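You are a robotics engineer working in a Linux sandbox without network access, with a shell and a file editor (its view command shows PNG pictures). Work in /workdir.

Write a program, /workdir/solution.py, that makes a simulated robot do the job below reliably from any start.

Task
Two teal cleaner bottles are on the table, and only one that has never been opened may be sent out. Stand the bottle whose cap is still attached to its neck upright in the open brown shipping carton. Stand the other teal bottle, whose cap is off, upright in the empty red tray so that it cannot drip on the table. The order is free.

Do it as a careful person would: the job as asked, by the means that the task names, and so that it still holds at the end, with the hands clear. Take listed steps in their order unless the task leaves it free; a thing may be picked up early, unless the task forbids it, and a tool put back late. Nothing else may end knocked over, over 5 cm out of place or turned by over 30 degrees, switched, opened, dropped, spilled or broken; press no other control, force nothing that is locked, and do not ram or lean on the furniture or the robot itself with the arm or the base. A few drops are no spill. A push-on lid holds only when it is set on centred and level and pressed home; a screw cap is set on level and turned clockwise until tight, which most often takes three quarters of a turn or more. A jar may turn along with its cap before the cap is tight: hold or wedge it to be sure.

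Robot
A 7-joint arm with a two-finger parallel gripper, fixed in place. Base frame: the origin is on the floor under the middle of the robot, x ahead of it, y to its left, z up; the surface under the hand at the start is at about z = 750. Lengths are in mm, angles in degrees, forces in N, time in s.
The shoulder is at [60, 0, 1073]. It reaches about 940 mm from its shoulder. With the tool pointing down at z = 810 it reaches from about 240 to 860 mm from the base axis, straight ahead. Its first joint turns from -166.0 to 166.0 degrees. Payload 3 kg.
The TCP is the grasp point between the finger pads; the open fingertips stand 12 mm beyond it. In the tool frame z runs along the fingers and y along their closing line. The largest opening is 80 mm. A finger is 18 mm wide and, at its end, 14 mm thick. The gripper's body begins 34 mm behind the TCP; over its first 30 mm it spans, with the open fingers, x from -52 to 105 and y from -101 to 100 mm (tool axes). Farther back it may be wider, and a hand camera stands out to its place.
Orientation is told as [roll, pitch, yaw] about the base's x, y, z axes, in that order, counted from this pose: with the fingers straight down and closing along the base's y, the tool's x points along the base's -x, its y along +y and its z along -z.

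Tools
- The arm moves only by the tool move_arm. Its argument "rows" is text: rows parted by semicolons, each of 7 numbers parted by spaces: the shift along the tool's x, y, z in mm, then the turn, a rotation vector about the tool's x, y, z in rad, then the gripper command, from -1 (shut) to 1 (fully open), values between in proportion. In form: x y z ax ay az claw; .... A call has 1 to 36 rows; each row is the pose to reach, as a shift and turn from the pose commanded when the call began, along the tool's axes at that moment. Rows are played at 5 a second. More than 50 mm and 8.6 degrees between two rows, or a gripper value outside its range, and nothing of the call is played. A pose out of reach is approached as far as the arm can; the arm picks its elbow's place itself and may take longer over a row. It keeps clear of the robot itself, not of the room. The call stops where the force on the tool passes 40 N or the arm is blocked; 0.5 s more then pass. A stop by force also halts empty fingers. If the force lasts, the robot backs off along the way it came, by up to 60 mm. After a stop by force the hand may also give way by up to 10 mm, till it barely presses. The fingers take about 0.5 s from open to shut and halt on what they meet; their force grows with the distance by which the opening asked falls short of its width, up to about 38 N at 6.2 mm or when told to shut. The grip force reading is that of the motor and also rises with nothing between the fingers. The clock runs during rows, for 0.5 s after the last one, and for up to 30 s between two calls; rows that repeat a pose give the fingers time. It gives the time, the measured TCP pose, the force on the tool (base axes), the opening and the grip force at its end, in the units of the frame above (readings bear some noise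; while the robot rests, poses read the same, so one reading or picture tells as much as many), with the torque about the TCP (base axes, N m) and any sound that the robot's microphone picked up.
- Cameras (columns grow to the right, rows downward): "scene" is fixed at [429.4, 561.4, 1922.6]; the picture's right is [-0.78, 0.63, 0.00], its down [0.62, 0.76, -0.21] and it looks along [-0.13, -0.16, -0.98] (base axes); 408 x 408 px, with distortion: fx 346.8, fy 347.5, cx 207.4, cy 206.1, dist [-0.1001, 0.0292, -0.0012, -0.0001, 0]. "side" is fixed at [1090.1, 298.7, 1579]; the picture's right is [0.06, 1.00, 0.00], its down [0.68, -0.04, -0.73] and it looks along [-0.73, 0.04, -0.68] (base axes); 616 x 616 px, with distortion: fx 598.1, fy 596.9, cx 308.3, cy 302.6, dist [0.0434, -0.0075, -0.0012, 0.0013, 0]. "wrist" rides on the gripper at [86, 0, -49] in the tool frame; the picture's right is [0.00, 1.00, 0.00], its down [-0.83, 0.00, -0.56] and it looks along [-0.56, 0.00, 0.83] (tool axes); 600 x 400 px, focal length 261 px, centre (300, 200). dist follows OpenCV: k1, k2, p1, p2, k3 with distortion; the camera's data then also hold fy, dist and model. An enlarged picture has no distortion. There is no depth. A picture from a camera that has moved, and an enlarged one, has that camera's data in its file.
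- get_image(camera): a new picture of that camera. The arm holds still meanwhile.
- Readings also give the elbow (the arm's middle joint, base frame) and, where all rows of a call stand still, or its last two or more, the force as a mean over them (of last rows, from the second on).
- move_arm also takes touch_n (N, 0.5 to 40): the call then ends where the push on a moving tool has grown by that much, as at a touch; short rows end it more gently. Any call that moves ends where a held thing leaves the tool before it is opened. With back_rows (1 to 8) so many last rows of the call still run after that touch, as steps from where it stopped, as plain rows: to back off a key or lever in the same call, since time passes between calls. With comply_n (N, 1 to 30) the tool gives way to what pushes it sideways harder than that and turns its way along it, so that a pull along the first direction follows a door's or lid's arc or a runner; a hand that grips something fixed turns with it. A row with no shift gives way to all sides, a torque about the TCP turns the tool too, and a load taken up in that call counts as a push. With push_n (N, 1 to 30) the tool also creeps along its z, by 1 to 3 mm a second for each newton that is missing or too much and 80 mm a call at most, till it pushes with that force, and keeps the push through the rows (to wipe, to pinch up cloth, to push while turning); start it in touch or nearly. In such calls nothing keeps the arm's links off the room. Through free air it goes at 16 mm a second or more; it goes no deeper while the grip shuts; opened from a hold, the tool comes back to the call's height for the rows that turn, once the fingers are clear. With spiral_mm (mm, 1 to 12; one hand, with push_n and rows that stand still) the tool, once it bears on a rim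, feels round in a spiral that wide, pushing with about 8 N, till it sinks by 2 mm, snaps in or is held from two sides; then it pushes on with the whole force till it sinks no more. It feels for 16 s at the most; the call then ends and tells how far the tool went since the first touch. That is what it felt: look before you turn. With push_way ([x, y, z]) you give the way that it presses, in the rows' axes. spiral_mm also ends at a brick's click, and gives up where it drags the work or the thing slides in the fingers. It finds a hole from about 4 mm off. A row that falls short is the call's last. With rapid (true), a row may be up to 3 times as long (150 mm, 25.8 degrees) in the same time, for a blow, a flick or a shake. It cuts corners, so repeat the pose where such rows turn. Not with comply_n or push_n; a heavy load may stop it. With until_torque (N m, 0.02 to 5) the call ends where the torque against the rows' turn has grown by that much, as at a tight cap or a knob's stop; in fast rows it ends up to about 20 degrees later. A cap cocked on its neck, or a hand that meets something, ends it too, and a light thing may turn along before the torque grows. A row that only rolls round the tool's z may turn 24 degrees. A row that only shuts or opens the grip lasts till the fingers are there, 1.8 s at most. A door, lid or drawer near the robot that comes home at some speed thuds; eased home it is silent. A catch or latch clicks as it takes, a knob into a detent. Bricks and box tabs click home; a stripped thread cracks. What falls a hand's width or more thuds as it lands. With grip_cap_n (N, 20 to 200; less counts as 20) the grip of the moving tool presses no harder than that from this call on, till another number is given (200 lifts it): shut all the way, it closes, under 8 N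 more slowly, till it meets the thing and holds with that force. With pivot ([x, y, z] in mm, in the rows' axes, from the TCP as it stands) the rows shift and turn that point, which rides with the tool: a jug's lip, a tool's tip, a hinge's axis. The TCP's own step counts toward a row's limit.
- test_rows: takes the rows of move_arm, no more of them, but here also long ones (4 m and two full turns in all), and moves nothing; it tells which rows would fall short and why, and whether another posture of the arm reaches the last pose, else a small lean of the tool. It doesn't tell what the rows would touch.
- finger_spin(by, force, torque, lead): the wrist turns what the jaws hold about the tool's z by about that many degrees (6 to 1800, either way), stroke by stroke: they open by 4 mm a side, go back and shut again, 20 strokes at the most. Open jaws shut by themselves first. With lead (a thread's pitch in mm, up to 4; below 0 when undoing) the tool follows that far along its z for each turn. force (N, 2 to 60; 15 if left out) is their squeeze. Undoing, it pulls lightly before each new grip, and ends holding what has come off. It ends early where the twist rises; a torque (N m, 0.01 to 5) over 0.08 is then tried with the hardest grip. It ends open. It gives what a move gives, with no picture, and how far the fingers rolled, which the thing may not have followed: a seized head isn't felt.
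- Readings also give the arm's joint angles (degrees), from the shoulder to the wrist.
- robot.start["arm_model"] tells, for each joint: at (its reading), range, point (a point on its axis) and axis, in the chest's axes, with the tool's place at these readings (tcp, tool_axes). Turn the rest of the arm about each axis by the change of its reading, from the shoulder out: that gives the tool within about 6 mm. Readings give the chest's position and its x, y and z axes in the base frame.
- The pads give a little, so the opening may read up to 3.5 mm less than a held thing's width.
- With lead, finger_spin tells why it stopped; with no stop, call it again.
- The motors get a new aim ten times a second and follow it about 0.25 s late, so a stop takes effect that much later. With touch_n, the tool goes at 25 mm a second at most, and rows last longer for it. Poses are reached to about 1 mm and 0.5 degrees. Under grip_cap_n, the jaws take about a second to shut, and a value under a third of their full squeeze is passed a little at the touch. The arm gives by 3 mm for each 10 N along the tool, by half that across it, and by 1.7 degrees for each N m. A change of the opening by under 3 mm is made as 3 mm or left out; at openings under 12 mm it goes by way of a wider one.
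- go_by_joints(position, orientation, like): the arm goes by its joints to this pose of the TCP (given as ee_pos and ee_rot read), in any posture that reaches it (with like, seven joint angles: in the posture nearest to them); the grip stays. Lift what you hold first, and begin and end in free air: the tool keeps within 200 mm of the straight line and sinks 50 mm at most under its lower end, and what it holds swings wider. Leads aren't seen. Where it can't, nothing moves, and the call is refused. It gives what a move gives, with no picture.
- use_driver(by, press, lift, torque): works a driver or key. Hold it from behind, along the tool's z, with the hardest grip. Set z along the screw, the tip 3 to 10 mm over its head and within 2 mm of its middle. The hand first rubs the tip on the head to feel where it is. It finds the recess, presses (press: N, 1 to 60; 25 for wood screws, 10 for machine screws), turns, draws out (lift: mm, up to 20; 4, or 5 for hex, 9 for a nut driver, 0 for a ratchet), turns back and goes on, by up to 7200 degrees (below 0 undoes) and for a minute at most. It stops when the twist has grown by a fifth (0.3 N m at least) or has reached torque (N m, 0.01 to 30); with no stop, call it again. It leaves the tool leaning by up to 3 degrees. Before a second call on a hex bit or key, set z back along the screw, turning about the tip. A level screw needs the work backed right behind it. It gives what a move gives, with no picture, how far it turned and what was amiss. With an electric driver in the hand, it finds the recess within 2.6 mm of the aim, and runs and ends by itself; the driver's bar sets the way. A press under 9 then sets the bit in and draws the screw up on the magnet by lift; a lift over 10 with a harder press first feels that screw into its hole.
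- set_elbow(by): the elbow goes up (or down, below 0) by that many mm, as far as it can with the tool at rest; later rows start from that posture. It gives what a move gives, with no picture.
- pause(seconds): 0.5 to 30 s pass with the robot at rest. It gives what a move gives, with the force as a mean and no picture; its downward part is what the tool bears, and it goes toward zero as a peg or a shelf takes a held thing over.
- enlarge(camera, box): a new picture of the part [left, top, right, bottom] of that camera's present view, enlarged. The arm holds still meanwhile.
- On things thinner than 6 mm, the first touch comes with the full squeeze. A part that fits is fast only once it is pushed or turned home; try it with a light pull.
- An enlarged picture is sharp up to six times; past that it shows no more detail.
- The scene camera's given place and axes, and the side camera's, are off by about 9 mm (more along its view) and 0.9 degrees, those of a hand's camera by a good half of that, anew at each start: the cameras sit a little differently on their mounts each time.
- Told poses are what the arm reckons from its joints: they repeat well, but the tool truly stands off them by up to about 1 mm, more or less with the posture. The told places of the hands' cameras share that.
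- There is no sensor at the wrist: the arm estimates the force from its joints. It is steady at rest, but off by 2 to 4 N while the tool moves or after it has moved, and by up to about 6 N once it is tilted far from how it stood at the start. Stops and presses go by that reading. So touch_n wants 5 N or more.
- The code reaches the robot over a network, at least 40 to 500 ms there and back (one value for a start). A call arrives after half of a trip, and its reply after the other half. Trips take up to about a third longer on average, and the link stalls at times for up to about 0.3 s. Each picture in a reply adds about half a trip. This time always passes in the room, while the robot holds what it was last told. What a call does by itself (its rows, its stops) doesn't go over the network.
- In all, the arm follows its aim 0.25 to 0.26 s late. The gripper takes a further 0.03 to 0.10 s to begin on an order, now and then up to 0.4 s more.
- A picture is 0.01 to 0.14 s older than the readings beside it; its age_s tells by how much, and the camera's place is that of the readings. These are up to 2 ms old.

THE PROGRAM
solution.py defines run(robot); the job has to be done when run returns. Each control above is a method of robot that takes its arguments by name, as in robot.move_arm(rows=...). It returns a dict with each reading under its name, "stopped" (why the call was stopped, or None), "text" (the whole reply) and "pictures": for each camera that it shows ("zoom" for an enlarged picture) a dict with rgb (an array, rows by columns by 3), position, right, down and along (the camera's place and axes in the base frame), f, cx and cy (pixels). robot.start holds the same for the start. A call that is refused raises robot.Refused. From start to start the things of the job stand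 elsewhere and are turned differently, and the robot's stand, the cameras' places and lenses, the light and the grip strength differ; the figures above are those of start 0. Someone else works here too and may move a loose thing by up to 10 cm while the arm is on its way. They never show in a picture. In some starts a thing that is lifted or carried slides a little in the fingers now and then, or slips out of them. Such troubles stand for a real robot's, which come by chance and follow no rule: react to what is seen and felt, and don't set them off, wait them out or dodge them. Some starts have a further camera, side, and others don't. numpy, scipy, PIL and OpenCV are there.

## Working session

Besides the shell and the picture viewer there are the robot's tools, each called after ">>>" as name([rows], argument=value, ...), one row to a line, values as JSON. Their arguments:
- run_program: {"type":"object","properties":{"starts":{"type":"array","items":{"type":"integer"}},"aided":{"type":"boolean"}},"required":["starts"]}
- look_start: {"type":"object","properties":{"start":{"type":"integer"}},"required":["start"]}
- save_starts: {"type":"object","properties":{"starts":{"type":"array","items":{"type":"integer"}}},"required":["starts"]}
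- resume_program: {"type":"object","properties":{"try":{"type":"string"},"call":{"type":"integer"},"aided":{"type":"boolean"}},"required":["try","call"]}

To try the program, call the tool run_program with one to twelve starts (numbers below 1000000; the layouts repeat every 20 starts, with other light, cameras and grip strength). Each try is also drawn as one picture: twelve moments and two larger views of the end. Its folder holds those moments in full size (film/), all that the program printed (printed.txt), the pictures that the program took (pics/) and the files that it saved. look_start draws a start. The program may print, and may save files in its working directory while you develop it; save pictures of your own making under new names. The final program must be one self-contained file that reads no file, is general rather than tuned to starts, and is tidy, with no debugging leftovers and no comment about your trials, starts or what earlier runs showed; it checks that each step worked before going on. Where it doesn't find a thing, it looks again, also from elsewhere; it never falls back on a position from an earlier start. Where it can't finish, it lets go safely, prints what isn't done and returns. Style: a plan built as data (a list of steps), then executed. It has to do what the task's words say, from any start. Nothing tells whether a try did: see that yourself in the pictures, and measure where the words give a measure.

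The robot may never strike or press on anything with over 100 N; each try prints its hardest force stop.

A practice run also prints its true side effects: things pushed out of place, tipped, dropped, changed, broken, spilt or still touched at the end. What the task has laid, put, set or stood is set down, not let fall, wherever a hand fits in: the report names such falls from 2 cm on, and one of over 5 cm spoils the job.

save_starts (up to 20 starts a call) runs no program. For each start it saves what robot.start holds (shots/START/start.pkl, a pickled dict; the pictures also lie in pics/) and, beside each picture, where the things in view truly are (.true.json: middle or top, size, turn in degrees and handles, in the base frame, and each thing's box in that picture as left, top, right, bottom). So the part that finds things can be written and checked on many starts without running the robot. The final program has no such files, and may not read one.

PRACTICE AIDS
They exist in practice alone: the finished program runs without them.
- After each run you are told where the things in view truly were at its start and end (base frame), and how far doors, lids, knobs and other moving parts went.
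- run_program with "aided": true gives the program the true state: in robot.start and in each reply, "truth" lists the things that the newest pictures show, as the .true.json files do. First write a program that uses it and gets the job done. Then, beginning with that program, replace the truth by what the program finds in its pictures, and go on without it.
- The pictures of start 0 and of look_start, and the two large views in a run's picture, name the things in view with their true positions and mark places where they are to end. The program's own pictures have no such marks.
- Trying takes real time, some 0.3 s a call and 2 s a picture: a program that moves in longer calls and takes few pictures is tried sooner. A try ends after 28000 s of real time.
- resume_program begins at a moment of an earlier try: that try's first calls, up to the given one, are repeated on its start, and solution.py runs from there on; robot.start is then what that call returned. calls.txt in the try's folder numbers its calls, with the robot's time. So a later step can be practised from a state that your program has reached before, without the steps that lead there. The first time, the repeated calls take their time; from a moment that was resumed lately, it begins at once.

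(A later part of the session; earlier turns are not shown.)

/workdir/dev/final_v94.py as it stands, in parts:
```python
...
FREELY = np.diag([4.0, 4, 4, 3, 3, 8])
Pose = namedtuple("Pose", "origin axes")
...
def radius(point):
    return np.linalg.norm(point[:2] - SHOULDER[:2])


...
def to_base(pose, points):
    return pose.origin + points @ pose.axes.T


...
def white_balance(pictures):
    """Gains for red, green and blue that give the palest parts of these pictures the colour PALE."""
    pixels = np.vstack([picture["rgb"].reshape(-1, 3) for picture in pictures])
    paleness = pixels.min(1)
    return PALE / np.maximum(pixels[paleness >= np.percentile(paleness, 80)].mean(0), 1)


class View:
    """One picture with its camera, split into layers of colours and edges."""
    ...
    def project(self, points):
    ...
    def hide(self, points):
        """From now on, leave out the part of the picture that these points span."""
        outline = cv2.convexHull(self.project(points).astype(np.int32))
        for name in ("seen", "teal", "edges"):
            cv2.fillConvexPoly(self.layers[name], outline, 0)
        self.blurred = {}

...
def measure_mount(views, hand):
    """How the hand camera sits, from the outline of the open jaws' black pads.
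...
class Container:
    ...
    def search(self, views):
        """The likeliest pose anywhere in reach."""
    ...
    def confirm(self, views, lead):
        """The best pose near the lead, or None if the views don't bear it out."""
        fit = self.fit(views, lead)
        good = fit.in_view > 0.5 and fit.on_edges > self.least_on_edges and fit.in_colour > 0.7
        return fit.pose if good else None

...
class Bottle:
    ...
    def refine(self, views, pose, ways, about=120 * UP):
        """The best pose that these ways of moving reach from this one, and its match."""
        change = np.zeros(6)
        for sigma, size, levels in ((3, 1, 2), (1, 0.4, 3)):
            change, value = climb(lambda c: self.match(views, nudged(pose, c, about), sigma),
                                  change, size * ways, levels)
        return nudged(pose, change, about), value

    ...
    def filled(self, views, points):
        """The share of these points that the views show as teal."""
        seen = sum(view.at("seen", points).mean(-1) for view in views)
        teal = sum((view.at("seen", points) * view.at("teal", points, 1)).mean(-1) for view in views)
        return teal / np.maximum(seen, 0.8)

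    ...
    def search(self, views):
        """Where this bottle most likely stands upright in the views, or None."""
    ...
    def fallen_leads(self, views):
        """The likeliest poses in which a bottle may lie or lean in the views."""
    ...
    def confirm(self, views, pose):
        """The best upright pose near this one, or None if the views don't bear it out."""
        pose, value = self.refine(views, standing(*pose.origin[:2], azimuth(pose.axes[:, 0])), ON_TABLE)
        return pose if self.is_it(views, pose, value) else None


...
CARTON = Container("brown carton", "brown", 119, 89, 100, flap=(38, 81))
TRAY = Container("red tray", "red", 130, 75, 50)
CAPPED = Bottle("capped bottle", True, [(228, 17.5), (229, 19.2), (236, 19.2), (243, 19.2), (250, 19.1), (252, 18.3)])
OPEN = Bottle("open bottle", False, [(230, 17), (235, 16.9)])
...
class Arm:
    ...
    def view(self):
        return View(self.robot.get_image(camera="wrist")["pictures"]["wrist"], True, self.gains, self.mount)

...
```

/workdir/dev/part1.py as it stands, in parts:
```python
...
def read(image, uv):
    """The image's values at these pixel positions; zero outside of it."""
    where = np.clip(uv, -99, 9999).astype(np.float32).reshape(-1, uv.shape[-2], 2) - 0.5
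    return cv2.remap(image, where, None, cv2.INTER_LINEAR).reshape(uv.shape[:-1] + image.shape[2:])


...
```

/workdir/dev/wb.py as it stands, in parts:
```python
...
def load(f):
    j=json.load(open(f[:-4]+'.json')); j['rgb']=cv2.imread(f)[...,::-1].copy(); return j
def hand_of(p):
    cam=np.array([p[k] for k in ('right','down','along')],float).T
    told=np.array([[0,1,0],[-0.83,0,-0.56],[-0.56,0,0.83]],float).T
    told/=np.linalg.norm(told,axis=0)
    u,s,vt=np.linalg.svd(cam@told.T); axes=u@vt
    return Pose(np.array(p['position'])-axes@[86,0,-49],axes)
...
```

```bash
cd /workdir; sed -n 800,1190p solution.py
```

```text
                    continue
            self.swept = self.sweep(lead.origin if lead else self.middle, wide=attempt % 2)
            lead = thing.search(self.swept)
            if lead:
                self.known[thing] = lead
            elif thing in DELIVERIES and self.spot_fallen(thing, self.swept):
                raise Fallen(f"the {thing.name} has fallen over")
        raise DeadEnd(f"the {thing.name} was not found")

    def spot_fallen(self, bottle, views, lead=None):
        """The bottle's pose in these views if it lies or leans, at the lead or anywhere; it is noted as known."""
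        other = other_than(bottle)
        for view in views if other in self.known else ():
            view.hide(to_base(self.known[other], other.walls))
        pose = bottle.confirm_fallen(views, [lead] if lead else bottle.fallen_leads(views))
        if pose:
            self.known[bottle] = pose
        return pose

    def spot(self, thing, views, lead):
        """The thing's pose in these views, at the lead or around it; it is noted as known."""
        pose = thing.confirm(views, lead)
        if not pose:
            other = thing.search(views)
            pose = other and apart(other.origin, lead.origin) < 250 and thing.confirm(views, other)
        if pose:
            self.known[thing] = pose
        return pose

    def survey(self):
        """Look over the table, measure the hand camera's colour cast and mount, and note where the things are."""
        arm = self.arm
        fixed = [View(picture, False, white_balance([picture]))
                 for name, picture in self.robot.start["pictures"].items() if name != "wrist"]
        if fixed:
            teal = blur(from_above(fixed, "teal", TABLE + 150), 4) * IN_REACH
            if teal.max() > 0.2:
                self.middle = GRID[teal > 0.5 * teal.max()].mean(0)
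        for wide in (False, True):
            pictures = [view.picture for view in self.sweep(self.middle, wide)]
            arm.gains = white_balance(pictures)
            views = [View(picture, True, arm.gains) for picture in pictures]
            arm.mount, contrast = measure_mount(views, arm.pose)
            if contrast > 0.4:
                break
        else:
            raise Setback("the finger pads were not seen")
        for view in views:
            view.remount(arm.mount)
        self.bare = ramp(from_above(views, "bare", TABLE) + from_above(views, "teal", TABLE), 0, 0.7)
        for thing in (CAPPED, OPEN, CARTON, TRAY):
            lead = thing.search(views)
            if lead:
                self.known[thing] = lead

    def locate(self, bottle, container):
        """Look at the container, then at the bottle and its neighbour."""
        self.find(container)
        views = self.find(bottle)
        other = other_than(bottle)
        if other in self.known and apart(self.known[other].origin, self.known[bottle].origin) < 250:
            self.spot(other, views, self.known[other])

    def choose_grip(self, bottle, container):
        """The least tilt that reaches the whole way, and a twist that keeps the hand off the rest."""
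        pose, points = self.known[bottle], self.obstacles(bottle)
        way = self.route(bottle, pose, container)

        def reaches(tilt, foot, slant):
            neck = polar(radius(foot) - GRIP * np.radians(slant), bearing(foot), foot[2] + GRIP)
            return stretch(np.r_[neck, TWIST, tilt + slant]) < FULL_STRETCH - 3

        tilt = next((tilt for tilt in range(0, 45, 2)
                     if reaches(tilt, way[0], 0) and all(reaches(tilt, foot, SLANT) for foot in way)), 45)
        aims = [np.r_[pose.origin + GRIP * UP, TWIST + more, tilt] for more in (0, 15, -20, -40, -60, -80)]
        return max(aims, key=lambda aim: min(hand_clearance(aim, points), 8))

    def grasp(self, bottle, container):
        """Centre the hand over the bottle by sight, go down and take it by its neck."""
        aim = self.choose_grip(bottle, container)
        for _ in range(4):
            self.arm.move(backed_off(aim, 65))
            pose = self.spot(bottle, [self.arm.view()], self.known[bottle])
            if not pose or apart(pose.origin, aim) > 30:
                raise Setback(f"the {bottle.name} is no longer where it was")
            off, aim[:2] = apart(pose.origin, aim), pose.origin[:2]
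            if off < 6:
                break
        self.arm.move(backed_off(aim, 50), aim, pace=15, within=4)
        self.close_on(bottle, pose)

    def close_on(self, bottle, pose):
        self.arm.set_jaws(0, 4)
        if abs(self.arm.reply["width"] - bottle.neck_width) > 3.5:
            raise Setback(f"the fingers did not close on the neck of the {bottle.name}")
        self.note_held(pose)
        self.trail = [self.arm.aim]

    def note_held(self, pose):
        hand = self.arm.pose
        self.held = Pose(to_local(hand, pose.origin), hand.axes.T @ pose.axes)

    def held_pose(self):
        hand = self.arm.pose
        return Pose(to_base(hand, self.held.origin), hand.axes @ self.held.axes)

    def aim_for(self, foot):
        """The aim that brings the held bottle's foot to this place, as upright as the arm's reach allows."""
        twist, tilt = self.trail[0][3:]
        for slant in np.linspace(0, SLANT + 2, 30):
            aim = np.r_[foot, twist, tilt + slant]
            for _ in range(3):
                aim[:3] = foot - hand_at(aim).axes @ self.held.origin
            if stretch(aim) < FULL_STRETCH:
                break
        return aim

    def carry_towards(self, bottle, container, stop_short):
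        """Carry the bottle along a fresh route until it is this far from the container's middle."""
        way, goal = self.route(bottle, self.held_pose(), container), self.known[container].origin
        way = way[:np.flatnonzero(apart(way, goal) >= stop_short).max(initial=0) + 1]
        aims = [self.aim_for(foot) for foot in way]
        self.trail += aims
        self.arm.move(*aims, pace=20, within=10)

    def glance(self, bottle, container):
        """With the bottle in hand, see how it hangs and whether the container is still in its place."""
        view, lead, held = self.arm.view(), self.known[container], self.held_pose()
        starts = [Pose(held.origin - slide * UP, held.axes) for slide in (0, 11, 22)]
        pose, value = bottle.best_fit([view], starts, FREELY / 2, about=GRIP * UP)
        if value > 0.5 and lean(pose, held.axes[:, 2]) > 9:
            raise Setback(f"the {bottle.name} hangs askew")
        if value > 0.85 and held.origin[2] - pose.origin[2] > 13 and apart(held.origin, lead.origin) > 15:
            raise Setback(f"the {bottle.name} has slid in the fingers")
        view.hide(to_base(pose, bottle.walls))
        fit = container.fit([view], lead)
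        in_place = fit.on_edges > container.least_on_edges and apart(fit.pose.origin, lead.origin) < 15
        if fit.in_view > 0.25 and not in_place and not self.spot(container, [view], lead):
            raise Setback(f"the {container.name} is no longer where it was")

    def lift(self, bottle, container):
        """Lift the bottle gently and straight up, and see that it has come along."""
        self.trail.append(shifted(self.trail[0], CARRY * UP))
        self.arm.move(self.trail[-1], pace=8)
        self.glance(bottle, container)

    def carry(self, bottle, container):
        """Carry the bottle up to the container and then over its middle, with a look at each place."""
        def way_left():
            return apart(self.held_pose().origin, self.known[container].origin)

        if way_left() > 280:
            self.carry_towards(bottle, container, 215)
            self.glance(bottle, container)
        for _ in range(3):
            self.carry_towards(bottle, container, 0)
            self.glance(bottle, container)
            if way_left() < 15:
                return
        raise Setback(f"the {bottle.name} does not come over the {container.name}")

    def lower(self, bottle, floor):
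        """Lower the held bottle until it is felt to stand on this floor; it may have slid down in the fingers."""
        def height():
            return to_base(self.held_pose(), bottle.rings[0])[:, 2].min() - floor

        if height() > 40:
            self.arm.move(shifted(self.arm.aim, (35 - height()) * UP), pace=15, within=10)
        before = np.inf
        for push in (8, 10, 12, 14):
            touched = self.arm.move(shifted(self.arm.aim, -(height() + 12) * UP), pace=3, within=20, touch_n=push)
            if touched and (height() < 4 or before - 3 < height() < 32):
                return
            before = height()
        raise Setback(f"the {bottle.name} does not come to stand")

    def set_down(self, bottle, container):
        self.arm.move(self.aim_for(np.r_[self.held_pose().origin[:2], TABLE + 39]), pace=15, within=10)
        self.lower(bottle, TABLE + 3)

    def let_go(self, bottle, container=None):
        """Open in two stages and draw back, once the bottle is seen to be free of both fingers."""
        arm = self.arm
        held = self.held_pose()
        pose = self.known[bottle] = standing(*held.origin[:2], azimuth(held.axes[:, 0]))
        for _ in range(4):
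            arm.set_jaws(bottle.neck_width + 6, 4)
            arm.set_jaws(80, 2)
            views, across = [arm.view()], arm.pose.axes[:, 1]
            starts = [Pose(pose.origin + aside * across, pose.axes) for aside in (0, -20, 20)]
            fit, value = bottle.best_fit(views, starts, ON_TABLE)
            if value < 0.6 or abs(to_local(arm.pose, to_base(fit, GRIP * UP))[1]) < 14:
                break
            self.rock_free(bottle)
        self.held = None
        arm.move(backed_off(arm.aim, 70), pace=15, within=30)

    def rock_free(self, bottle):
        """A cap clings to a pad: hold the bottle down and rock the hand with the jaws close around it."""
        arm, aim = self.arm, self.arm.aim
        arm.set_jaws(bottle.neck_width + 10, 3)
        swing = 0.12 * np.sin(np.linspace(0, 2 * np.pi, 17))
        arm.play(np.outer(np.r_[np.zeros(5), swing], [0, 0, 0, 1, 0, 0]), push_n=15, push_way=list(-arm.pose.axes[2]))
        arm.move(shifted(arm.aim, 6 * UP), within=15)
        arm.move(np.r_[aim[:2], arm.aim[2], aim[3:]], within=15)

    def confirm(self, bottle, container):
        """See that the bottle stands upright inside the container."""
        [view] = self.find(bottle)
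        pose = self.known[bottle]
        free = bottle.refine([view], pose, FREELY)[0]
        view.hide(to_base(pose, bottle.walls))
        if not self.spot(container, [view], self.known.get(container, pose)):
            self.find(container)
        room = container.room(self.known[container], to_base(pose, bottle.rings[0]))
        if lean(free) > 8 or room < -8:
            raise Setback(f"the {bottle.name} does not stand in the {container.name}")

    def find_raising(self, bottle, pose, least_merit, twist_range=(-280, 15)):
        """Aims from a grip on a fallen bottle's neck to its hanging upright, or None if the hand has no room."""
        neck, others = to_base(pose, (GRIP - 3) * UP) + 2 * UP, self.obstacles(bottle)
        points = np.vstack([others, to_base(pose, bottle.rings[:10].reshape(-1, 3))])
        first_twist = twist_range[0] + (azimuth(pose.axes[:, 2]) - bearing(neck) - twist_range[0]) % 180

        def merit(way):
            down = [backed_off(way[0], distance) for distance in (200, 150, 100, 50, 0)]
            room = min([hand_clearance(aim, points) for aim in down]
                       + [hand_clearance(aim, others) for aim in [*way[2::2], backed_off(way[-1], 70)]])
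            too_far = max(map(stretch, down[1:] + way[2::2])) - 700
            (twist, tilt), (last_twist, last_tilt) = way[0][3:], way[-1][3:]
            awkward = abs(tilt) / 20 + max(abs(last_tilt) - 75, 0) / 8 + abs(last_twist - twist) / 60
            rolled_over = twist < -180
            return min(room, 0) - max(too_far, 0) / 2 - awkward - 2 * rolled_over

        ways = [max((raising(bottle, pose, np.r_[neck, twist, tilt], last) for tilt in range(-40, 41, 5)), key=merit)
                for twist, last in lattice(np.arange(first_twist, twist_range[1], 180), [-35, -90, -145, -215])]
        for way in sorted(ways, key=merit, reverse=True):
            if merit(way) < least_merit:
                break
            if self.arm.can_follow([drawn_in(backed_off(way[0], 180)), *way]):
                return way
        return None

    def choose_raising(self, bottle, pose, **limits):
        way = self.find_raising(bottle, pose, -8, **limits)
        if not way:
            raise Blocked(f"the neck of the fallen {bottle.name} cannot be reached")
        return way

    def choose_pull(self, bottle, pose):
        """A shift over bare table that brings a lying bottle's neck into the open."""
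        terrain, body = self.terrain(bottle), to_base(pose, bottle.walls)

        def risk(shift):
            passed = body + np.linspace(0.4, 1, 4)[:, None, None] * shift
            hits = read(terrain.heights, cell_of(passed)) > np.maximum(passed[..., 2] - TABLE, 10)
            return read(terrain.risk, cell_of(passed)).mean() + 200 * hits.mean() + np.linalg.norm(shift) / 60

        shifts = [length * turn(UP, azimuth(-pose.axes[:, 2]) + aside)[:, 0]
                  for length, aside in lattice(range(60, 261, 40), range(-90, 91, 30))]
        for shift in sorted((shift for shift in shifts if risk(shift) < 20), key=risk):
            if all(self.find_raising(bottle, Pose(pose.origin + share * shift, pose.axes), -5) for share in (1, 0.7)):
                return shift
        raise DeadEnd(f"there is no room to draw the fallen {bottle.name} clear")

    def pull_clear(self, bottle, container):
        """Press the shut fingers lightly on a lying bottle and draw it to where its neck can be taken."""
        arm, pose = self.arm, self.known[bottle]
        shift = self.choose_pull(bottle, pose)
        points = np.vstack([self.obstacles(bottle), to_base(pose, bottle.walls)])

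        def merit(aim):
            way = (shifted(aim, 100 * UP), aim, shifted(aim, shift))
            too_far = max(map(stretch, way)) - 700
            return min(4, *(hand_clearance(step, points) for step in way)) - max(too_far, 0) - aim[4] / 20

        tops = [np.r_[ring.mean(0)[:2], ring[:, 2].max() + 12] for ring in to_base(pose, bottle.rings[[3, 2, 4]])]
        postures = lattice(range(-15, -200, -20), [0, 20])
        aim = max((np.r_[top, posture] for top in tops for posture in postures), key=merit)
        if merit(aim) < -6:
            raise DeadEnd(f"the fallen {bottle.name} cannot be reached")
        arm.rise()
        arm.move(drawn_in(np.r_[aim[:2], 1100, aim[3:]]), within=40)
        arm.set_jaws(0, 3)
        arm.move(shifted(aim, 100 * UP), shifted(aim, 25 * UP), pace=25)
        if not arm.move(shifted(aim, -15 * UP), pace=3, touch_n=6):
            raise Setback(f"the fallen {bottle.name} is no longer where it was")
        arm.move(shifted(arm.aim, shift), pace=4, within=50, push_n=7, push_way=list(-arm.pose.axes[2]))
        self.known[bottle] = Pose(pose.origin + shift, pose.axes)
        arm.move(shifted(arm.aim, 100 * UP), within=20)
        arm.set_jaws(80, 2)

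    def grasp_fallen(self, bottle, container):
        """Come down on the neck of a fallen bottle, looking on the way, and take it."""
        arm, pose, views = self.arm, self.known[bottle], list(self.swept)
        way = self.choose_raising(bottle, pose)
        arm.move(drawn_in(np.r_[way[0][:2], 1100, way[0][3], 0]), within=40)
        for distance in (180, 70):
            arm.move(drawn_in(backed_off(way[0], distance)), within=30)
            views.append(arm.view())
            pose = self.spot_fallen(bottle, views, pose)
            if not pose:
                raise Setback(f"the fallen {bottle.name} is no longer where it was")
            way = self.choose_raising(bottle, pose, twist_range=way[0][3] + np.array([-20, 20]))
        # The jaws open only just over the neck, so that they part it from what stands beside it.
        for opening, distance in ((15, bottle.neck_width / 2 + 11), (bottle.neck_width + 16, 0)):
            arm.set_jaws(opening, 3)
            arm.move(backed_off(way[0], distance), pace=3, touch_n=13)
        if np.linalg.norm(arm.pose.origin - way[0][:3]) > 12:
            raise Blocked(f"something is in the way at the neck of the fallen {bottle.name}")
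        self.close_on(bottle, pose)
        self.trail = way

    def stand_up(self, bottle, container):
        """Raise the held bottle along the chosen way and set it down."""
        self.arm.move(*self.trail[1:], pace=12, within=12)
        self.lower(bottle, TABLE)

    def make_safe(self, bottle):
        """After a setback: take a held bottle back, set it down and clear the hand."""
        arm = self.arm
        if self.held and arm.holding:
            here = np.argmin([np.linalg.norm(aim[:3] - arm.pose.origin) for aim in self.trail])
            for action in (lambda: arm.move(*self.trail[max(here, 1):0:-1], pace=20, within=30),
                           lambda: self.lower(bottle, TABLE)):
                with suppress(Setback):
                    action()
        if self.held and arm.holding:
            self.let_go(bottle)
        elif arm.opening < 80:
            if self.held:
                self.known[bottle] = self.held_pose()
            self.held = None
            arm.set_jaws(min(arm.reply["width"] + 16, 80), 6)
            arm.move(backed_off(arm.aim, 60), pace=15, within=60)
            arm.set_jaws(80, 2)


# ---------------------------------------------------------------- the plan

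DELIVERIES = {CAPPED: CARTON, OPEN: TRAY}
DELIVERY = (Job.locate, Job.grasp, Job.lift, Job.carry, Job.set_down, Job.let_go, Job.confirm)
REMEDIES = {Fallen: (Job.grasp_fallen, Job.stand_up, Job.let_go), Blocked: (Job.pull_clear,)}
MOST_SETBACKS = 14

Step = namedtuple("Step", "action things")


def steps(bottle, actions):
    return [Step(action, (bottle, DELIVERIES[bottle])) for action in actions]


def build_plan():
    return [Step(Job.survey, ()), *steps(CAPPED, DELIVERY), *steps(OPEN, DELIVERY), *steps(CAPPED, [Job.confirm])]


def run(robot):
    job, plan = Job(robot), build_plan()
    setbacks, undone = [], []
    while plan:
        step = plan.pop(0)
        try:
            step.action(job, *step.things)
        except (Setback, robot.Refused) as trouble:
            print(f"{step.action.__name__}: {trouble}")
            if not step.things:
                undone = list(DELIVERIES)
                break
            bottle = step.things[0]
            try:
                job.make_safe(bottle)
            except (Setback, robot.Refused) as further:
                print(f"make_safe: {further}")
            while plan and plan[0].things == step.things:
                plan.pop(0)
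            setbacks += [bottle] * (4 if isinstance(trouble, DeadEnd) else 1)
            if setbacks.count(bottle) >= MOST_SETBACKS:
                undone.append(bottle)
                plan = [later for later in plan if later.things != step.things]
            elif isinstance(trouble, DeadEnd):
                plan = plan + steps(bottle, DELIVERY)
            else:
                plan = steps(bottle, REMEDIES.get(type(trouble), ()) + DELIVERY) + plan
    for bottle in undone:
        print(f"Not done: the {bottle.name} does not stand in the {DELIVERIES[bottle].name}.")
    if not undone:
        print("Both bottles stand where they belong.")
```

```bash
cd /workdir; cat dev/r87.py; cat dev/wb.py; cat dev/build.sh; ls; ls tries 2>/dev/null | tail -30
```

```text
import sol,wb,pickle
from sol import *
sol.note=lambda *a:None
run='../runs/094_start87/pics/%03d_wrist.png'
ps=[wb.load(run%n) for n in (5,7,10)]; g=white_balance(ps); vs=[View(p,True,g) for p in ps]
mount,c=measure_mount(vs,wb.hand_of(ps[-1]))
for v in vs: v.remount(mount)
class R:
    start=pickle.load(open('../shots/0/start.pkl','rb'))
job=Job(R()); job.arm.can_follow=lambda aims:True
job.bare=ramp(from_above(vs, "bare", TABLE) + from_above(vs, "teal", TABLE), 0, 0.7)
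job.known={CAPPED:standing(605,306,123),CARTON:standing(606,304,41),TRAY:standing(156,689,-39)}
for ns in ((96,98,101),(103,106,108,110,113)):
    pose=job.spot_fallen(OPEN,[View(wb.load(run%n),True,g,mount) for n in ns]); print(ns,pose and (to_base(pose,124*UP).round(),round(azimuth(pose.axes[:,2])),round(lean(pose))))
t=tipped(10,89); true=Pose(t.origin+np.r_[np.array([545,457])-to_base(t,124*UP)[:2],0],t.axes)
def flaps(pose):
    return [to_base(pose,np.array([(x,s*y,z) for x in (-121,121) for y,z in ((87,60),(87,100),(130,183))])) for s in (1,-1)]
for ns in ((74,),(94,),(75+2,79,84),(96,98,101),(103,106,108,110,113)):
    V=[View(wb.load(run%n),True,g,mount) for n in ns]
    for v in V:
        v.hide(to_base(job.known[CAPPED],CAPPED.walls))
        for f in flaps(job.known[CARTON]): v.hide(f[[1,2,4,5]])
    p,val=OPEN.refine(V,true,FREELY)
    print(ns,'true %.2f fill %.2f'%(val,OPEN.filled(V,to_base(p,OPEN.unlabelled))),'wrong %.2f'%OPEN.refine(V,pose,FREELY)[1])
    print([(round(azimuth(q.axes[:,2])),round(lean(q)),round(float(w),2),round(float(OPEN.filled(V,to_base(q,OPEN.unlabelled))),2)) for l in OPEN.fallen_leads(V) for q,w in [OPEN.refine(V,l,FREELY)]])
pose=job.known[OPEN]=true
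shift=job.choose_pull(OPEN,pose); print('shift',shift.round())
points=np.vstack([job.obstacles(OPEN),to_base(pose,OPEN.walls)])
for k in (2,3):
    ring=to_base(pose,OPEN.rings[k]); top=np.r_[ring.mean(0)[:2],ring[:,2].max()+12]
    for tilt in (0,20):
        print(k,tilt,[(t,round(min(hand_clearance(s,points) for s in (shifted(a,100*UP),a,shifted(a,shift))))) for t in range(15,-306,-20) for a in [np.r_[top,t,tilt]]])
import json,numpy as np,cv2,sys,glob,re,pickle,os
from final_v83 import *
def load(f):
    j=json.load(open(f[:-4]+'.json')); j['rgb']=cv2.imread(f)[...,::-1].copy(); return j
def hand_of(p):
    cam=np.array([p[k] for k in ('right','down','along')],float).T
    told=np.array([[0,1,0],[-0.83,0,-0.56],[-0.56,0,0.83]],float).T
    told/=np.linalg.norm(told,axis=0)
    u,s,vt=np.linalg.svd(cam@told.T); axes=u@vt
    return Pose(np.array(p['position'])-axes@[86,0,-49],axes)
def surveys():
    out={}
    for d in sorted(glob.glob('../runs/*_start*')):
        n=int(re.search(r'start(\d+)',d).group(1))
        fs=[f for f in sorted(glob.glob(d+'/pics/*_wrist.png')) if '000_' not in f][:3]
        if len(fs)<3: continue
        js=[json.load(open(f[:-4]+'.json')) for f in fs]
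        if all(abs(j['position'][2]-1338)<8 for j in js): out[n]=(d,fs)
    return out
if __name__=='__main__':
    S=surveys(); print(len(S))
    res={}
    for n,(d,fs) in sorted(S.items()):
        ps=[load(f) for f in fs]; vs=[View(p,True) for p in ps]
        b=bearing(np.array(ps[1]['position']))
        pts=np.array([polar(r,b+a,TABLE) for r in range(480,760,8) for a in np.arange(-30,30,1.0)])
        px=np.vstack([v.at('rgb',pts)[v.at('seen',pts)>0.9] for v in vs])
        g=px.min(1); t=np.median(px[g>np.percentile(g,60)],0)
        fin=np.vstack([v.layers['rgb'][350:385,x:x+30].reshape(-1,3) for v in vs for x in (90,480)])
        f=np.median(fin,0)
        res[n]=(t,f)
        print(n,t.round(),(t/t[1]).round(2)[[0,2]],'finger',(f/f[1]).round(2)[[0,2]])
    T=np.array([t/t[1] for t,f in res.values()]); print(np.percentile(T,[0,5,25,50,75,95,100],axis=0).round(3))
#!/bin/bash
cd /workdir/dev
if [ "$1" = final ]; then cat part1.py part2.py | grep -v '#DEV' > ../solution.py; else cat part1.py part2.py $1 > ../solution.py; fi
cat part1.py part2.py > sol.py
python3 -c "import ast;ast.parse(open('../solution.py').read())"
dev
pics
runs
shots
solution.py
start0
view
```

```bash
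cd /workdir; grep -l "fallen" runs/*/printed.txt | while read f; do echo "$f: $(grep -c fallen $f)"; done; echo; cat runs/094_start87/printed.txt; echo; sed -n 55,120p runs/094_start87/calls.txt | cut -c1-150; ls runs/094_start87
```

```text
runs/032_start9/printed.txt: 4
runs/038_start3/printed.txt: 3
runs/040_start3/printed.txt: 6
runs/041_start3/printed.txt: 3
runs/042_start3/printed.txt: 8
runs/043_start3/printed.txt: 4
runs/044_start3/printed.txt: 3
runs/045_start1/printed.txt: 1
runs/046_start5/printed.txt: 5
runs/047_start6/printed.txt: 9
runs/048_start9/printed.txt: 4
runs/052_start1/printed.txt: 1
runs/053_start5/printed.txt: 10
runs/054_start9/printed.txt: 3
runs/055_start11/printed.txt: 6
runs/056_start5/printed.txt: 1
runs/057_start19/printed.txt: 8
runs/062_start9/printed.txt: 1
runs/063_start35/printed.txt: 4
runs/064_start21/printed.txt: 4
runs/065_start12/printed.txt: 17
runs/067_start11/printed.txt: 6
runs/070_start11/printed.txt: 3
runs/071_start11/printed.txt: 3
runs/072_start12/printed.txt: 12
runs/073_start35/printed.txt: 4
runs/074_start9/printed.txt: 3
runs/075_start21/printed.txt: 1
runs/076_start5/printed.txt: 1
runs/077_start3/printed.txt: 4
runs/078_start12/printed.txt: 4
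runs/079_start53/printed.txt: 7
runs/079_start72/printed.txt: 1
runs/082_start53/printed.txt: 3
runs/083_start80/printed.txt: 2
runs/093_start1035/printed.txt: 6
runs/094_start87/printed.txt: 6

carry: the bottle slipped out of the fingers
lift: the bottle slipped out of the fingers
carry: the bottle slipped out of the fingers
locate: the open bottle has fallen over
grasp_fallen: the neck of the fallen open bottle cannot be reached
pull_clear: the fallen open bottle cannot be reached
locate: the open bottle has fallen over
grasp_fallen: the neck of the fallen open bottle cannot be reached
pull_clear: the fallen open bottle cannot be reached
Not done: the open bottle does not stand in the red tray.

55 109.0 s move_arm
56 110.5 s move_arm
57 113.1 s move_arm
58 113.4 s get_image
59 116.2 s move_arm
60 116.6 s get_image
61 118.8 s move_arm
62 119.2 s get_image
63 121.4 s move_arm
64 123.5 s move_arm
65 126.6 s move_arm
66 127.0 s get_image
67 128.8 s move_arm
68 131.1 s move_arm
69 133.1 s move_arm
70 134.8 s move_arm
71 137.4 s move_arm
72 137.7 s get_image
73 140.3 s move_arm
74 140.6 s get_image
75 143.7 s move_arm
76 144.1 s get_image
77 146.5 s move_arm
78 146.8 s get_image
79 149.3 s move_arm
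80 149.6 s get_image
81 155.1 s move_arm
82 155.5 s get_image
83 158.9 s move_arm
84 159.2 s get_image
85 162.4 s move_arm
86 162.8 s get_image
87 166.0 s move_arm
88 166.5 s get_image
89 169.9 s move_arm
90 170.2 s get_image
91 176.6 s test_rows
92 177.6 s test_rows
93 180.1 s move_arm
94 180.4 s get_image
95 184.5 s move_arm
96 184.8 s get_image
97 188.1 s move_arm
98 188.4 s get_image
99 191.5 s move_arm
100 191.8 s get_image
101 194.3 s move_arm
102 194.6 s get_image
103 197.1 s move_arm
104 197.4 s get_image
105 202.5 s move_arm
106 202.8 s get_image
107 206.2 s move_arm
108 206.6 s get_image
109 209.8 s move_arm
110 210.1 s get_image
111 213.2 s move_arm
112 213.5 s get_image
113 216.9 s move_arm
114 217.3 s get_image
115 223.2 s test_rows
116 224.8 s test_rows
117 227.0 s test_rows
118 228.0 s test_rows
calls.txt
film
film.png
pics
printed.txt
solution.py
```

```bash
cd /workdir; grep -n "#DEV" dev/part1.py dev/part2.py | cut -c1-220; nproc; python3 -c "
import json;print(open('runs/094_start87/pics/094_wrist.json').read())"
```

```text
dev/part1.py:27:LOG = open("log.txt", "w")  #DEV
dev/part1.py:28:def note(*a): print(*a, file=LOG, flush=True)  #DEV
dev/part1.py:368:        note(self.name, np.round(x), np.round((np.max(free, 0).mean(), total / (np.sum(free) + 1), coloured / (np.sum(shown) + 1)), 2))  #DEV
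dev/part1.py:458:        note(self.name, np.round(pose.origin, 1), round(azimuth(pose.axes[:, 0])), round(lean(pose), 1), "match %.2f cap %.2f" % (value, cap_evidence(views, pose) if value > 0.78 else 9))  #DEV
dev/part1.py:499:        note("fallen", np.round(to_base(pose, 124 * UP)), round(lean(pose)), round(azimuth(pose.axes[:, 2])), round(value, 2), "fill %.2f" % self.filled(views, to_base(pose, self.unlabelled)))  #DEV
dev/part1.py:501:        note("  upright", round(self.best_fit(views, upright, ON_TABLE)[1], 2))  #DEV
dev/part2.py:116:        note("  test", len(rows), reply["text"][:110])  #DEV
dev/part2.py:122:        l = self.reply; note("  ", l["time_s"], np.round(self.aim, 1).tolist(), "F", l["wrist_force"], "w", l["width"], len(rows), str(l["stopped"] or "")[:70], [x for x in l["text"].split("\n") if x.sta
dev/part2.py:165:        note("   unwind", np.round(self.aim), self.reply["joint angles"], self.reply["stopped"])  #DEV
dev/part2.py:324:            note("gains", arm.gains)  #DEV
dev/part2.py:325:            note("mount", arm.mount, contrast)  #DEV
dev/part2.py:413:        note("held", np.round(pose.origin - held.origin, 1), round(lean(pose), 1), round(value, 2))  #DEV
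dev/part2.py:475:            note("let go", np.round(to_local(arm.pose, to_base(fit, GRIP * UP)), 1), round(value, 2))  #DEV
dev/part2.py:500:        note("confirm lean %.1f room %.1f" % (lean(free), room), np.round(free.origin))  #DEV
dev/part2.py:523:            note("fallen grip", np.round(way[0]), round(merit(way), 1), round(stretch(way[0])), np.round(way[-1]))  #DEV
dev/part2.py:548:            note("pull?", np.round(shift), round(risk(shift), 1))  #DEV
dev/part2.py:567:        note("press", np.round(aim), round(merit(aim), 1))  #DEV
dev/part2.py:650:        note("==", step.action.__name__, [t.name for t in step.things])  #DEV
dev/part2.py:655:            note("!!", trouble)  #DEV
2
{"position": [409.6, 577.8, 1277.8], "right": [0.7114, -0.7028, -0.0018], "down": [-0.6869, -0.6958, 0.2101], "along": [-0.1489, -0.1482, -0.9777], "f": 260.8, "cx": 300.0, "cy": 200.0, "age_s": 0.081}
```

```bash
cd /workdir; ls runs/094_start87/pics | tr '\n' ' '; python3 -c "
import cv2,numpy as np
ims=[cv2.imread('runs/094_start87/pics/%03d_wrist.png'%n) for n in (94,96,98,101,103,106,108,110,113)]
cv2.imwrite('view/m87.png',np.vstack([np.hstack(ims[i:i+3]) for i in (0,3,6)]))"
```

```text
000_scene.json 000_scene.png 000_side.json 000_side.png 000_wrist.json 000_wrist.png 005_wrist.json 005_wrist.png 007_wrist.json 007_wrist.png 010_wrist.json 010_wrist.png 013_wrist.json 013_wrist.png 015_wrist.json 015_wrist.png 018_wrist.json 018_wrist.png 023_wrist.json 023_wrist.png 026_wrist.json 026_wrist.png 032_wrist.json 032_wrist.png 037_wrist.json 037_wrist.png 040_wrist.json 040_wrist.png 042_wrist.json 042_wrist.png 045_wrist.json 045_wrist.png 050_wrist.json 050_wrist.png 058_wrist.json 058_wrist.png 060_wrist.json 060_wrist.png 063_wrist.json 063_wrist.png 074_wrist.json 074_wrist.png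 077_wrist.json 077_wrist.png 079_wrist.json 079_wrist.png 084_wrist.json 084_wrist.png 091_wrist.json 091_wrist.png 094_wrist.json 094_wrist.png 096_wrist.json 096_wrist.png 098_wrist.json 098_wrist.png 101_wrist.json 101_wrist.png 103_wrist.json 103_wrist.png 106_wrist.json 106_wrist.png 108_wrist.json 108_wrist.png 110_wrist.json 110_wrist.png 113_wrist.json 113_wrist.png 118_wrist.json 118_wrist.png 120_wrist.json 120_wrist.png 122_wrist.json 122_wrist.png 125_wrist.json 125_wrist.png 127_wrist.json 127_wrist.png 129_wrist.json 129_wrist.png 132_wrist.json 132_wrist.png 134_wrist.json 134_wrist.png 136_wrist.json 136_wrist.png 139_wrist.json 139_wrist.png 141_wrist.json 141_wrist.png 
```

View /workdir/view/m87.png

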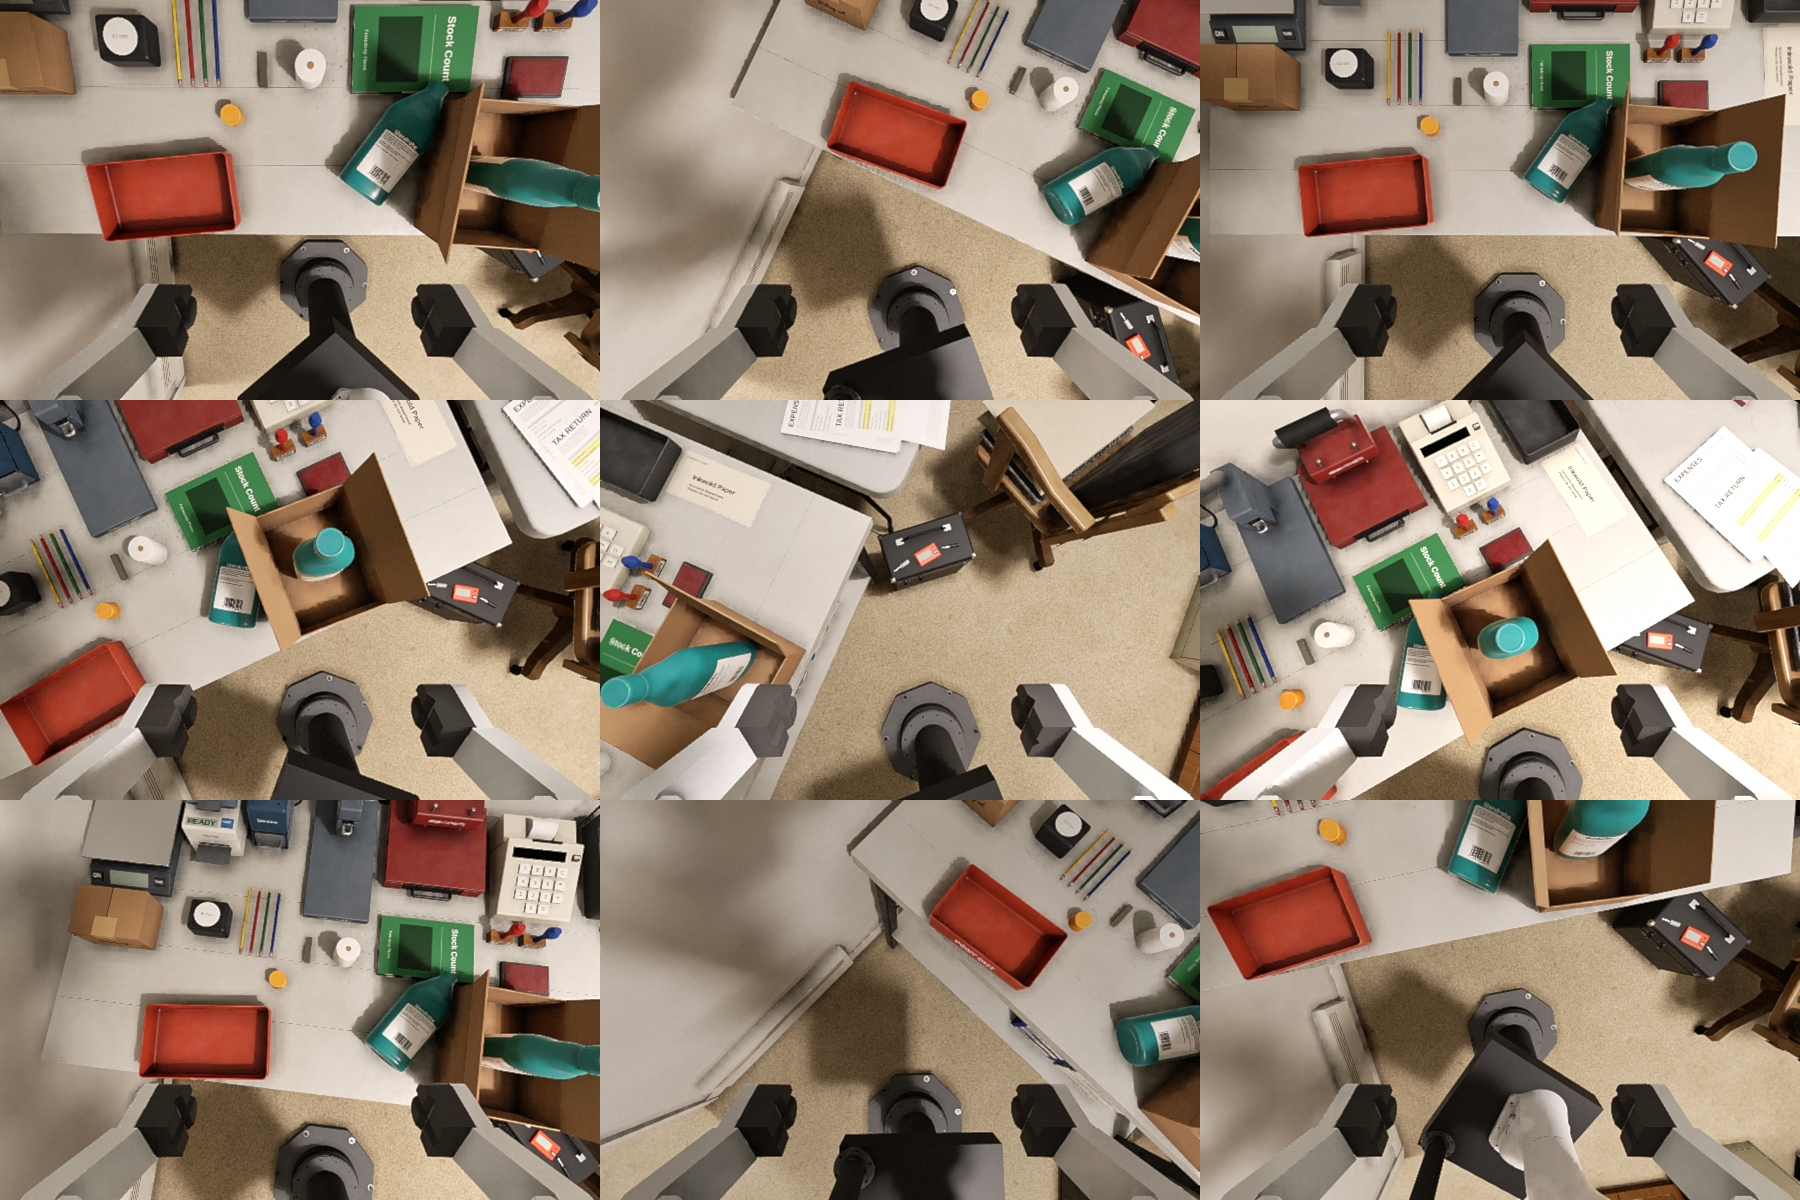

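```bash
cd /workdir/dev; cat > fb.py <<'EOF'
# collect sweeps in which one bottle is not standing
import glob,re,json,pickle,sys,numpy as np,cv2
from final_v94 import *
import wb
from multiprocessing import Pool
def cases(d):
    fs=[f for f in sorted(glob.glob(d+'/pics/*_wrist.png')) if '000_' not in f]
    js=[json.load(open(f[:-4]+'.json')) for f in fs]
    hands=[wb.hand_of(j) for j in js]
    high=[abs(h.origin[2]-1250)<12 for h in hands]
    groups=[];cur=[]
    for i,h in enumerate(high):
        if h: cur.append(i)
        elif cur: groups.append(cur);cur=[]
    if cur: groups.append(cur)
    if not groups: return []
    ps=[wb.load(fs[i]) for i in groups[0][:3]]
    g=white_balance(ps); vs=[View(p,True,g) for p in ps]
    mount,c=measure_mount(vs,hands[groups[0][:3][-1]])
    if c<0.4: return []
    out=[];known={}
    for grp in groups:
        parts=[]
        while grp:
            n=3 if abs(radius(hands[grp[0]].origin)-520)<15 else 5
            parts.append(grp[:n]); grp=grp[n:]
        for part in parts:
            if len(part)<3: continue
            V=[View(wb.load(fs[i]),True,g,mount) for i in part]
            now={}
            for k,t in (('capped',CAPPED),('open',OPEN),('carton',CARTON),('tray',TRAY)):
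                p=t.search(V)
                if p and k in('carton','tray'): p=t.confirm(V,p)
                if p: now[k]=tuple(p)
            for k in ('carton','tray'):
                if k in now: known[k]=now[k]
            missing=[k for k in ('capped','open') if k not in now]
            if len(missing)==1:
                out.append(dict(run=d,files=[fs[i] for i in part],gains=g,mount=mount,bottle=missing[0],known={**known,**now},before=fs[part[0]-1] if part[0] else None))
    print(d,len(out),flush=True)
    return out
if __name__=='__main__':
    ds=[f[:-12] for f in sorted(glob.glob('../runs/*/printed.txt')) if 'fallen' in open(f).read()]
    cv2.setNumThreads(1)
    with Pool(2) as p: res=sum(p.map(cases,ds,1),[])
    pickle.dump(res,open('fallen.pkl','wb')); print(len(res))
EOF
time timeout 570 python3 fb.py
```

```text
../runs/032_start9 2
../runs/038_start3 3
../runs/040_start3 4
../runs/041_start3 3
../runs/043_start3 3
../runs/042_start3 4
../runs/045_start1 2
../runs/044_start3 3
../runs/046_start5 3
../runs/048_start9 4
../runs/047_start6 9
../runs/052_start1 2
../runs/054_start9 3
../runs/055_start11 4
../runs/053_start5 6
../runs/056_start5 0
../runs/062_start9 2
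../runs/057_start19 5
../runs/063_start35 4
../runs/064_start21 4
../runs/067_start11 5
../runs/065_start12 0
../runs/070_start11 3
../runs/071_start11 3
../runs/073_start35 4
../runs/074_start9 3
../runs/075_start21 2
../runs/072_start12 7
../runs/076_start5 0
../runs/077_start3 5
../runs/079_start53 3
../runs/079_start72 1
../runs/082_start53 3
../runs/078_start12 20
../runs/093_start1035 3
../runs/094_start87 4
../runs/083_start80 0
136
real	7m30.206s
user	14m30.540s
sys	0m4.755s
```

```bash
cd /workdir/dev; cat > fb2.py <<'EOF'
import pickle,sys,numpy as np,cv2,re,time
from final_v94 import *
import wb
from multiprocessing import Pool
T=dict(capped=CAPPED,open=OPEN,carton=CARTON,tray=TRAY)
def views_of(c): return [View(wb.load(f),True,c['gains'],c['mount']) for f in c['files']]
def flaps(pose): return [to_base(pose,np.array([(x,s*y,z) for x in (-121,121) for y,z in ((87,100),(130,183))])) for s in (1,-1)]
def hide_behind(view,points):
    mask=np.zeros(view.layers['seen'].shape,np.uint8)
    cv2.fillConvexPoly(mask,cv2.convexHull(view.project(points).astype(np.int32)),1)
    mask=(mask>0)&(cv2.dilate(view.layers['teal'],np.ones((7,7)))<0.5)
    for name in ('seen','teal','edges'): view.layers[name][mask]=0
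    view.blurred={}
def run(c):
    b=T[c['bottle']]; ok='open' if c['bottle']=='capped' else 'capped'
    res={}
    for variant in ('old','flap'):
        V=views_of(c)
        for v in V:
            v.hide(to_base(Pose(*c['known'][ok]),T[ok].walls))
            if variant=='flap' and 'carton' in c['known']:
                for f in flaps(Pose(*c['known']['carton'])): hide_behind(v,f)
        out=[]
        for l in b.fallen_leads(V):
            p,val=b.refine(V,l,FREELY)
            out.append((tuple(p),float(val),float(b.filled(V,to_base(p,b.unlabelled)))))
        res[variant]=out
    return res
if __name__=='__main__':
    C=pickle.load(open('fallen.pkl','rb'))
    keep=[];sig=[]
    for c in C:
        im=cv2.resize(cv2.imread(c['files'][1]),(60,40),interpolation=cv2.INTER_AREA).astype(float)
        if any(np.abs(im-s).mean()<2.0 for s in sig): continue
        sig.append(im);keep.append(c)
    print(len(keep),flush=True)
    cv2.setNumThreads(1)
    with Pool(2) as p: R=p.map(run,keep,1)
    pickle.dump((keep,R),open('fallen2.pkl','wb'))
EOF
time python3 fb2.py
```

```text
128
real	3m59.137s
user	7m42.721s
sys	0m2.479s
```

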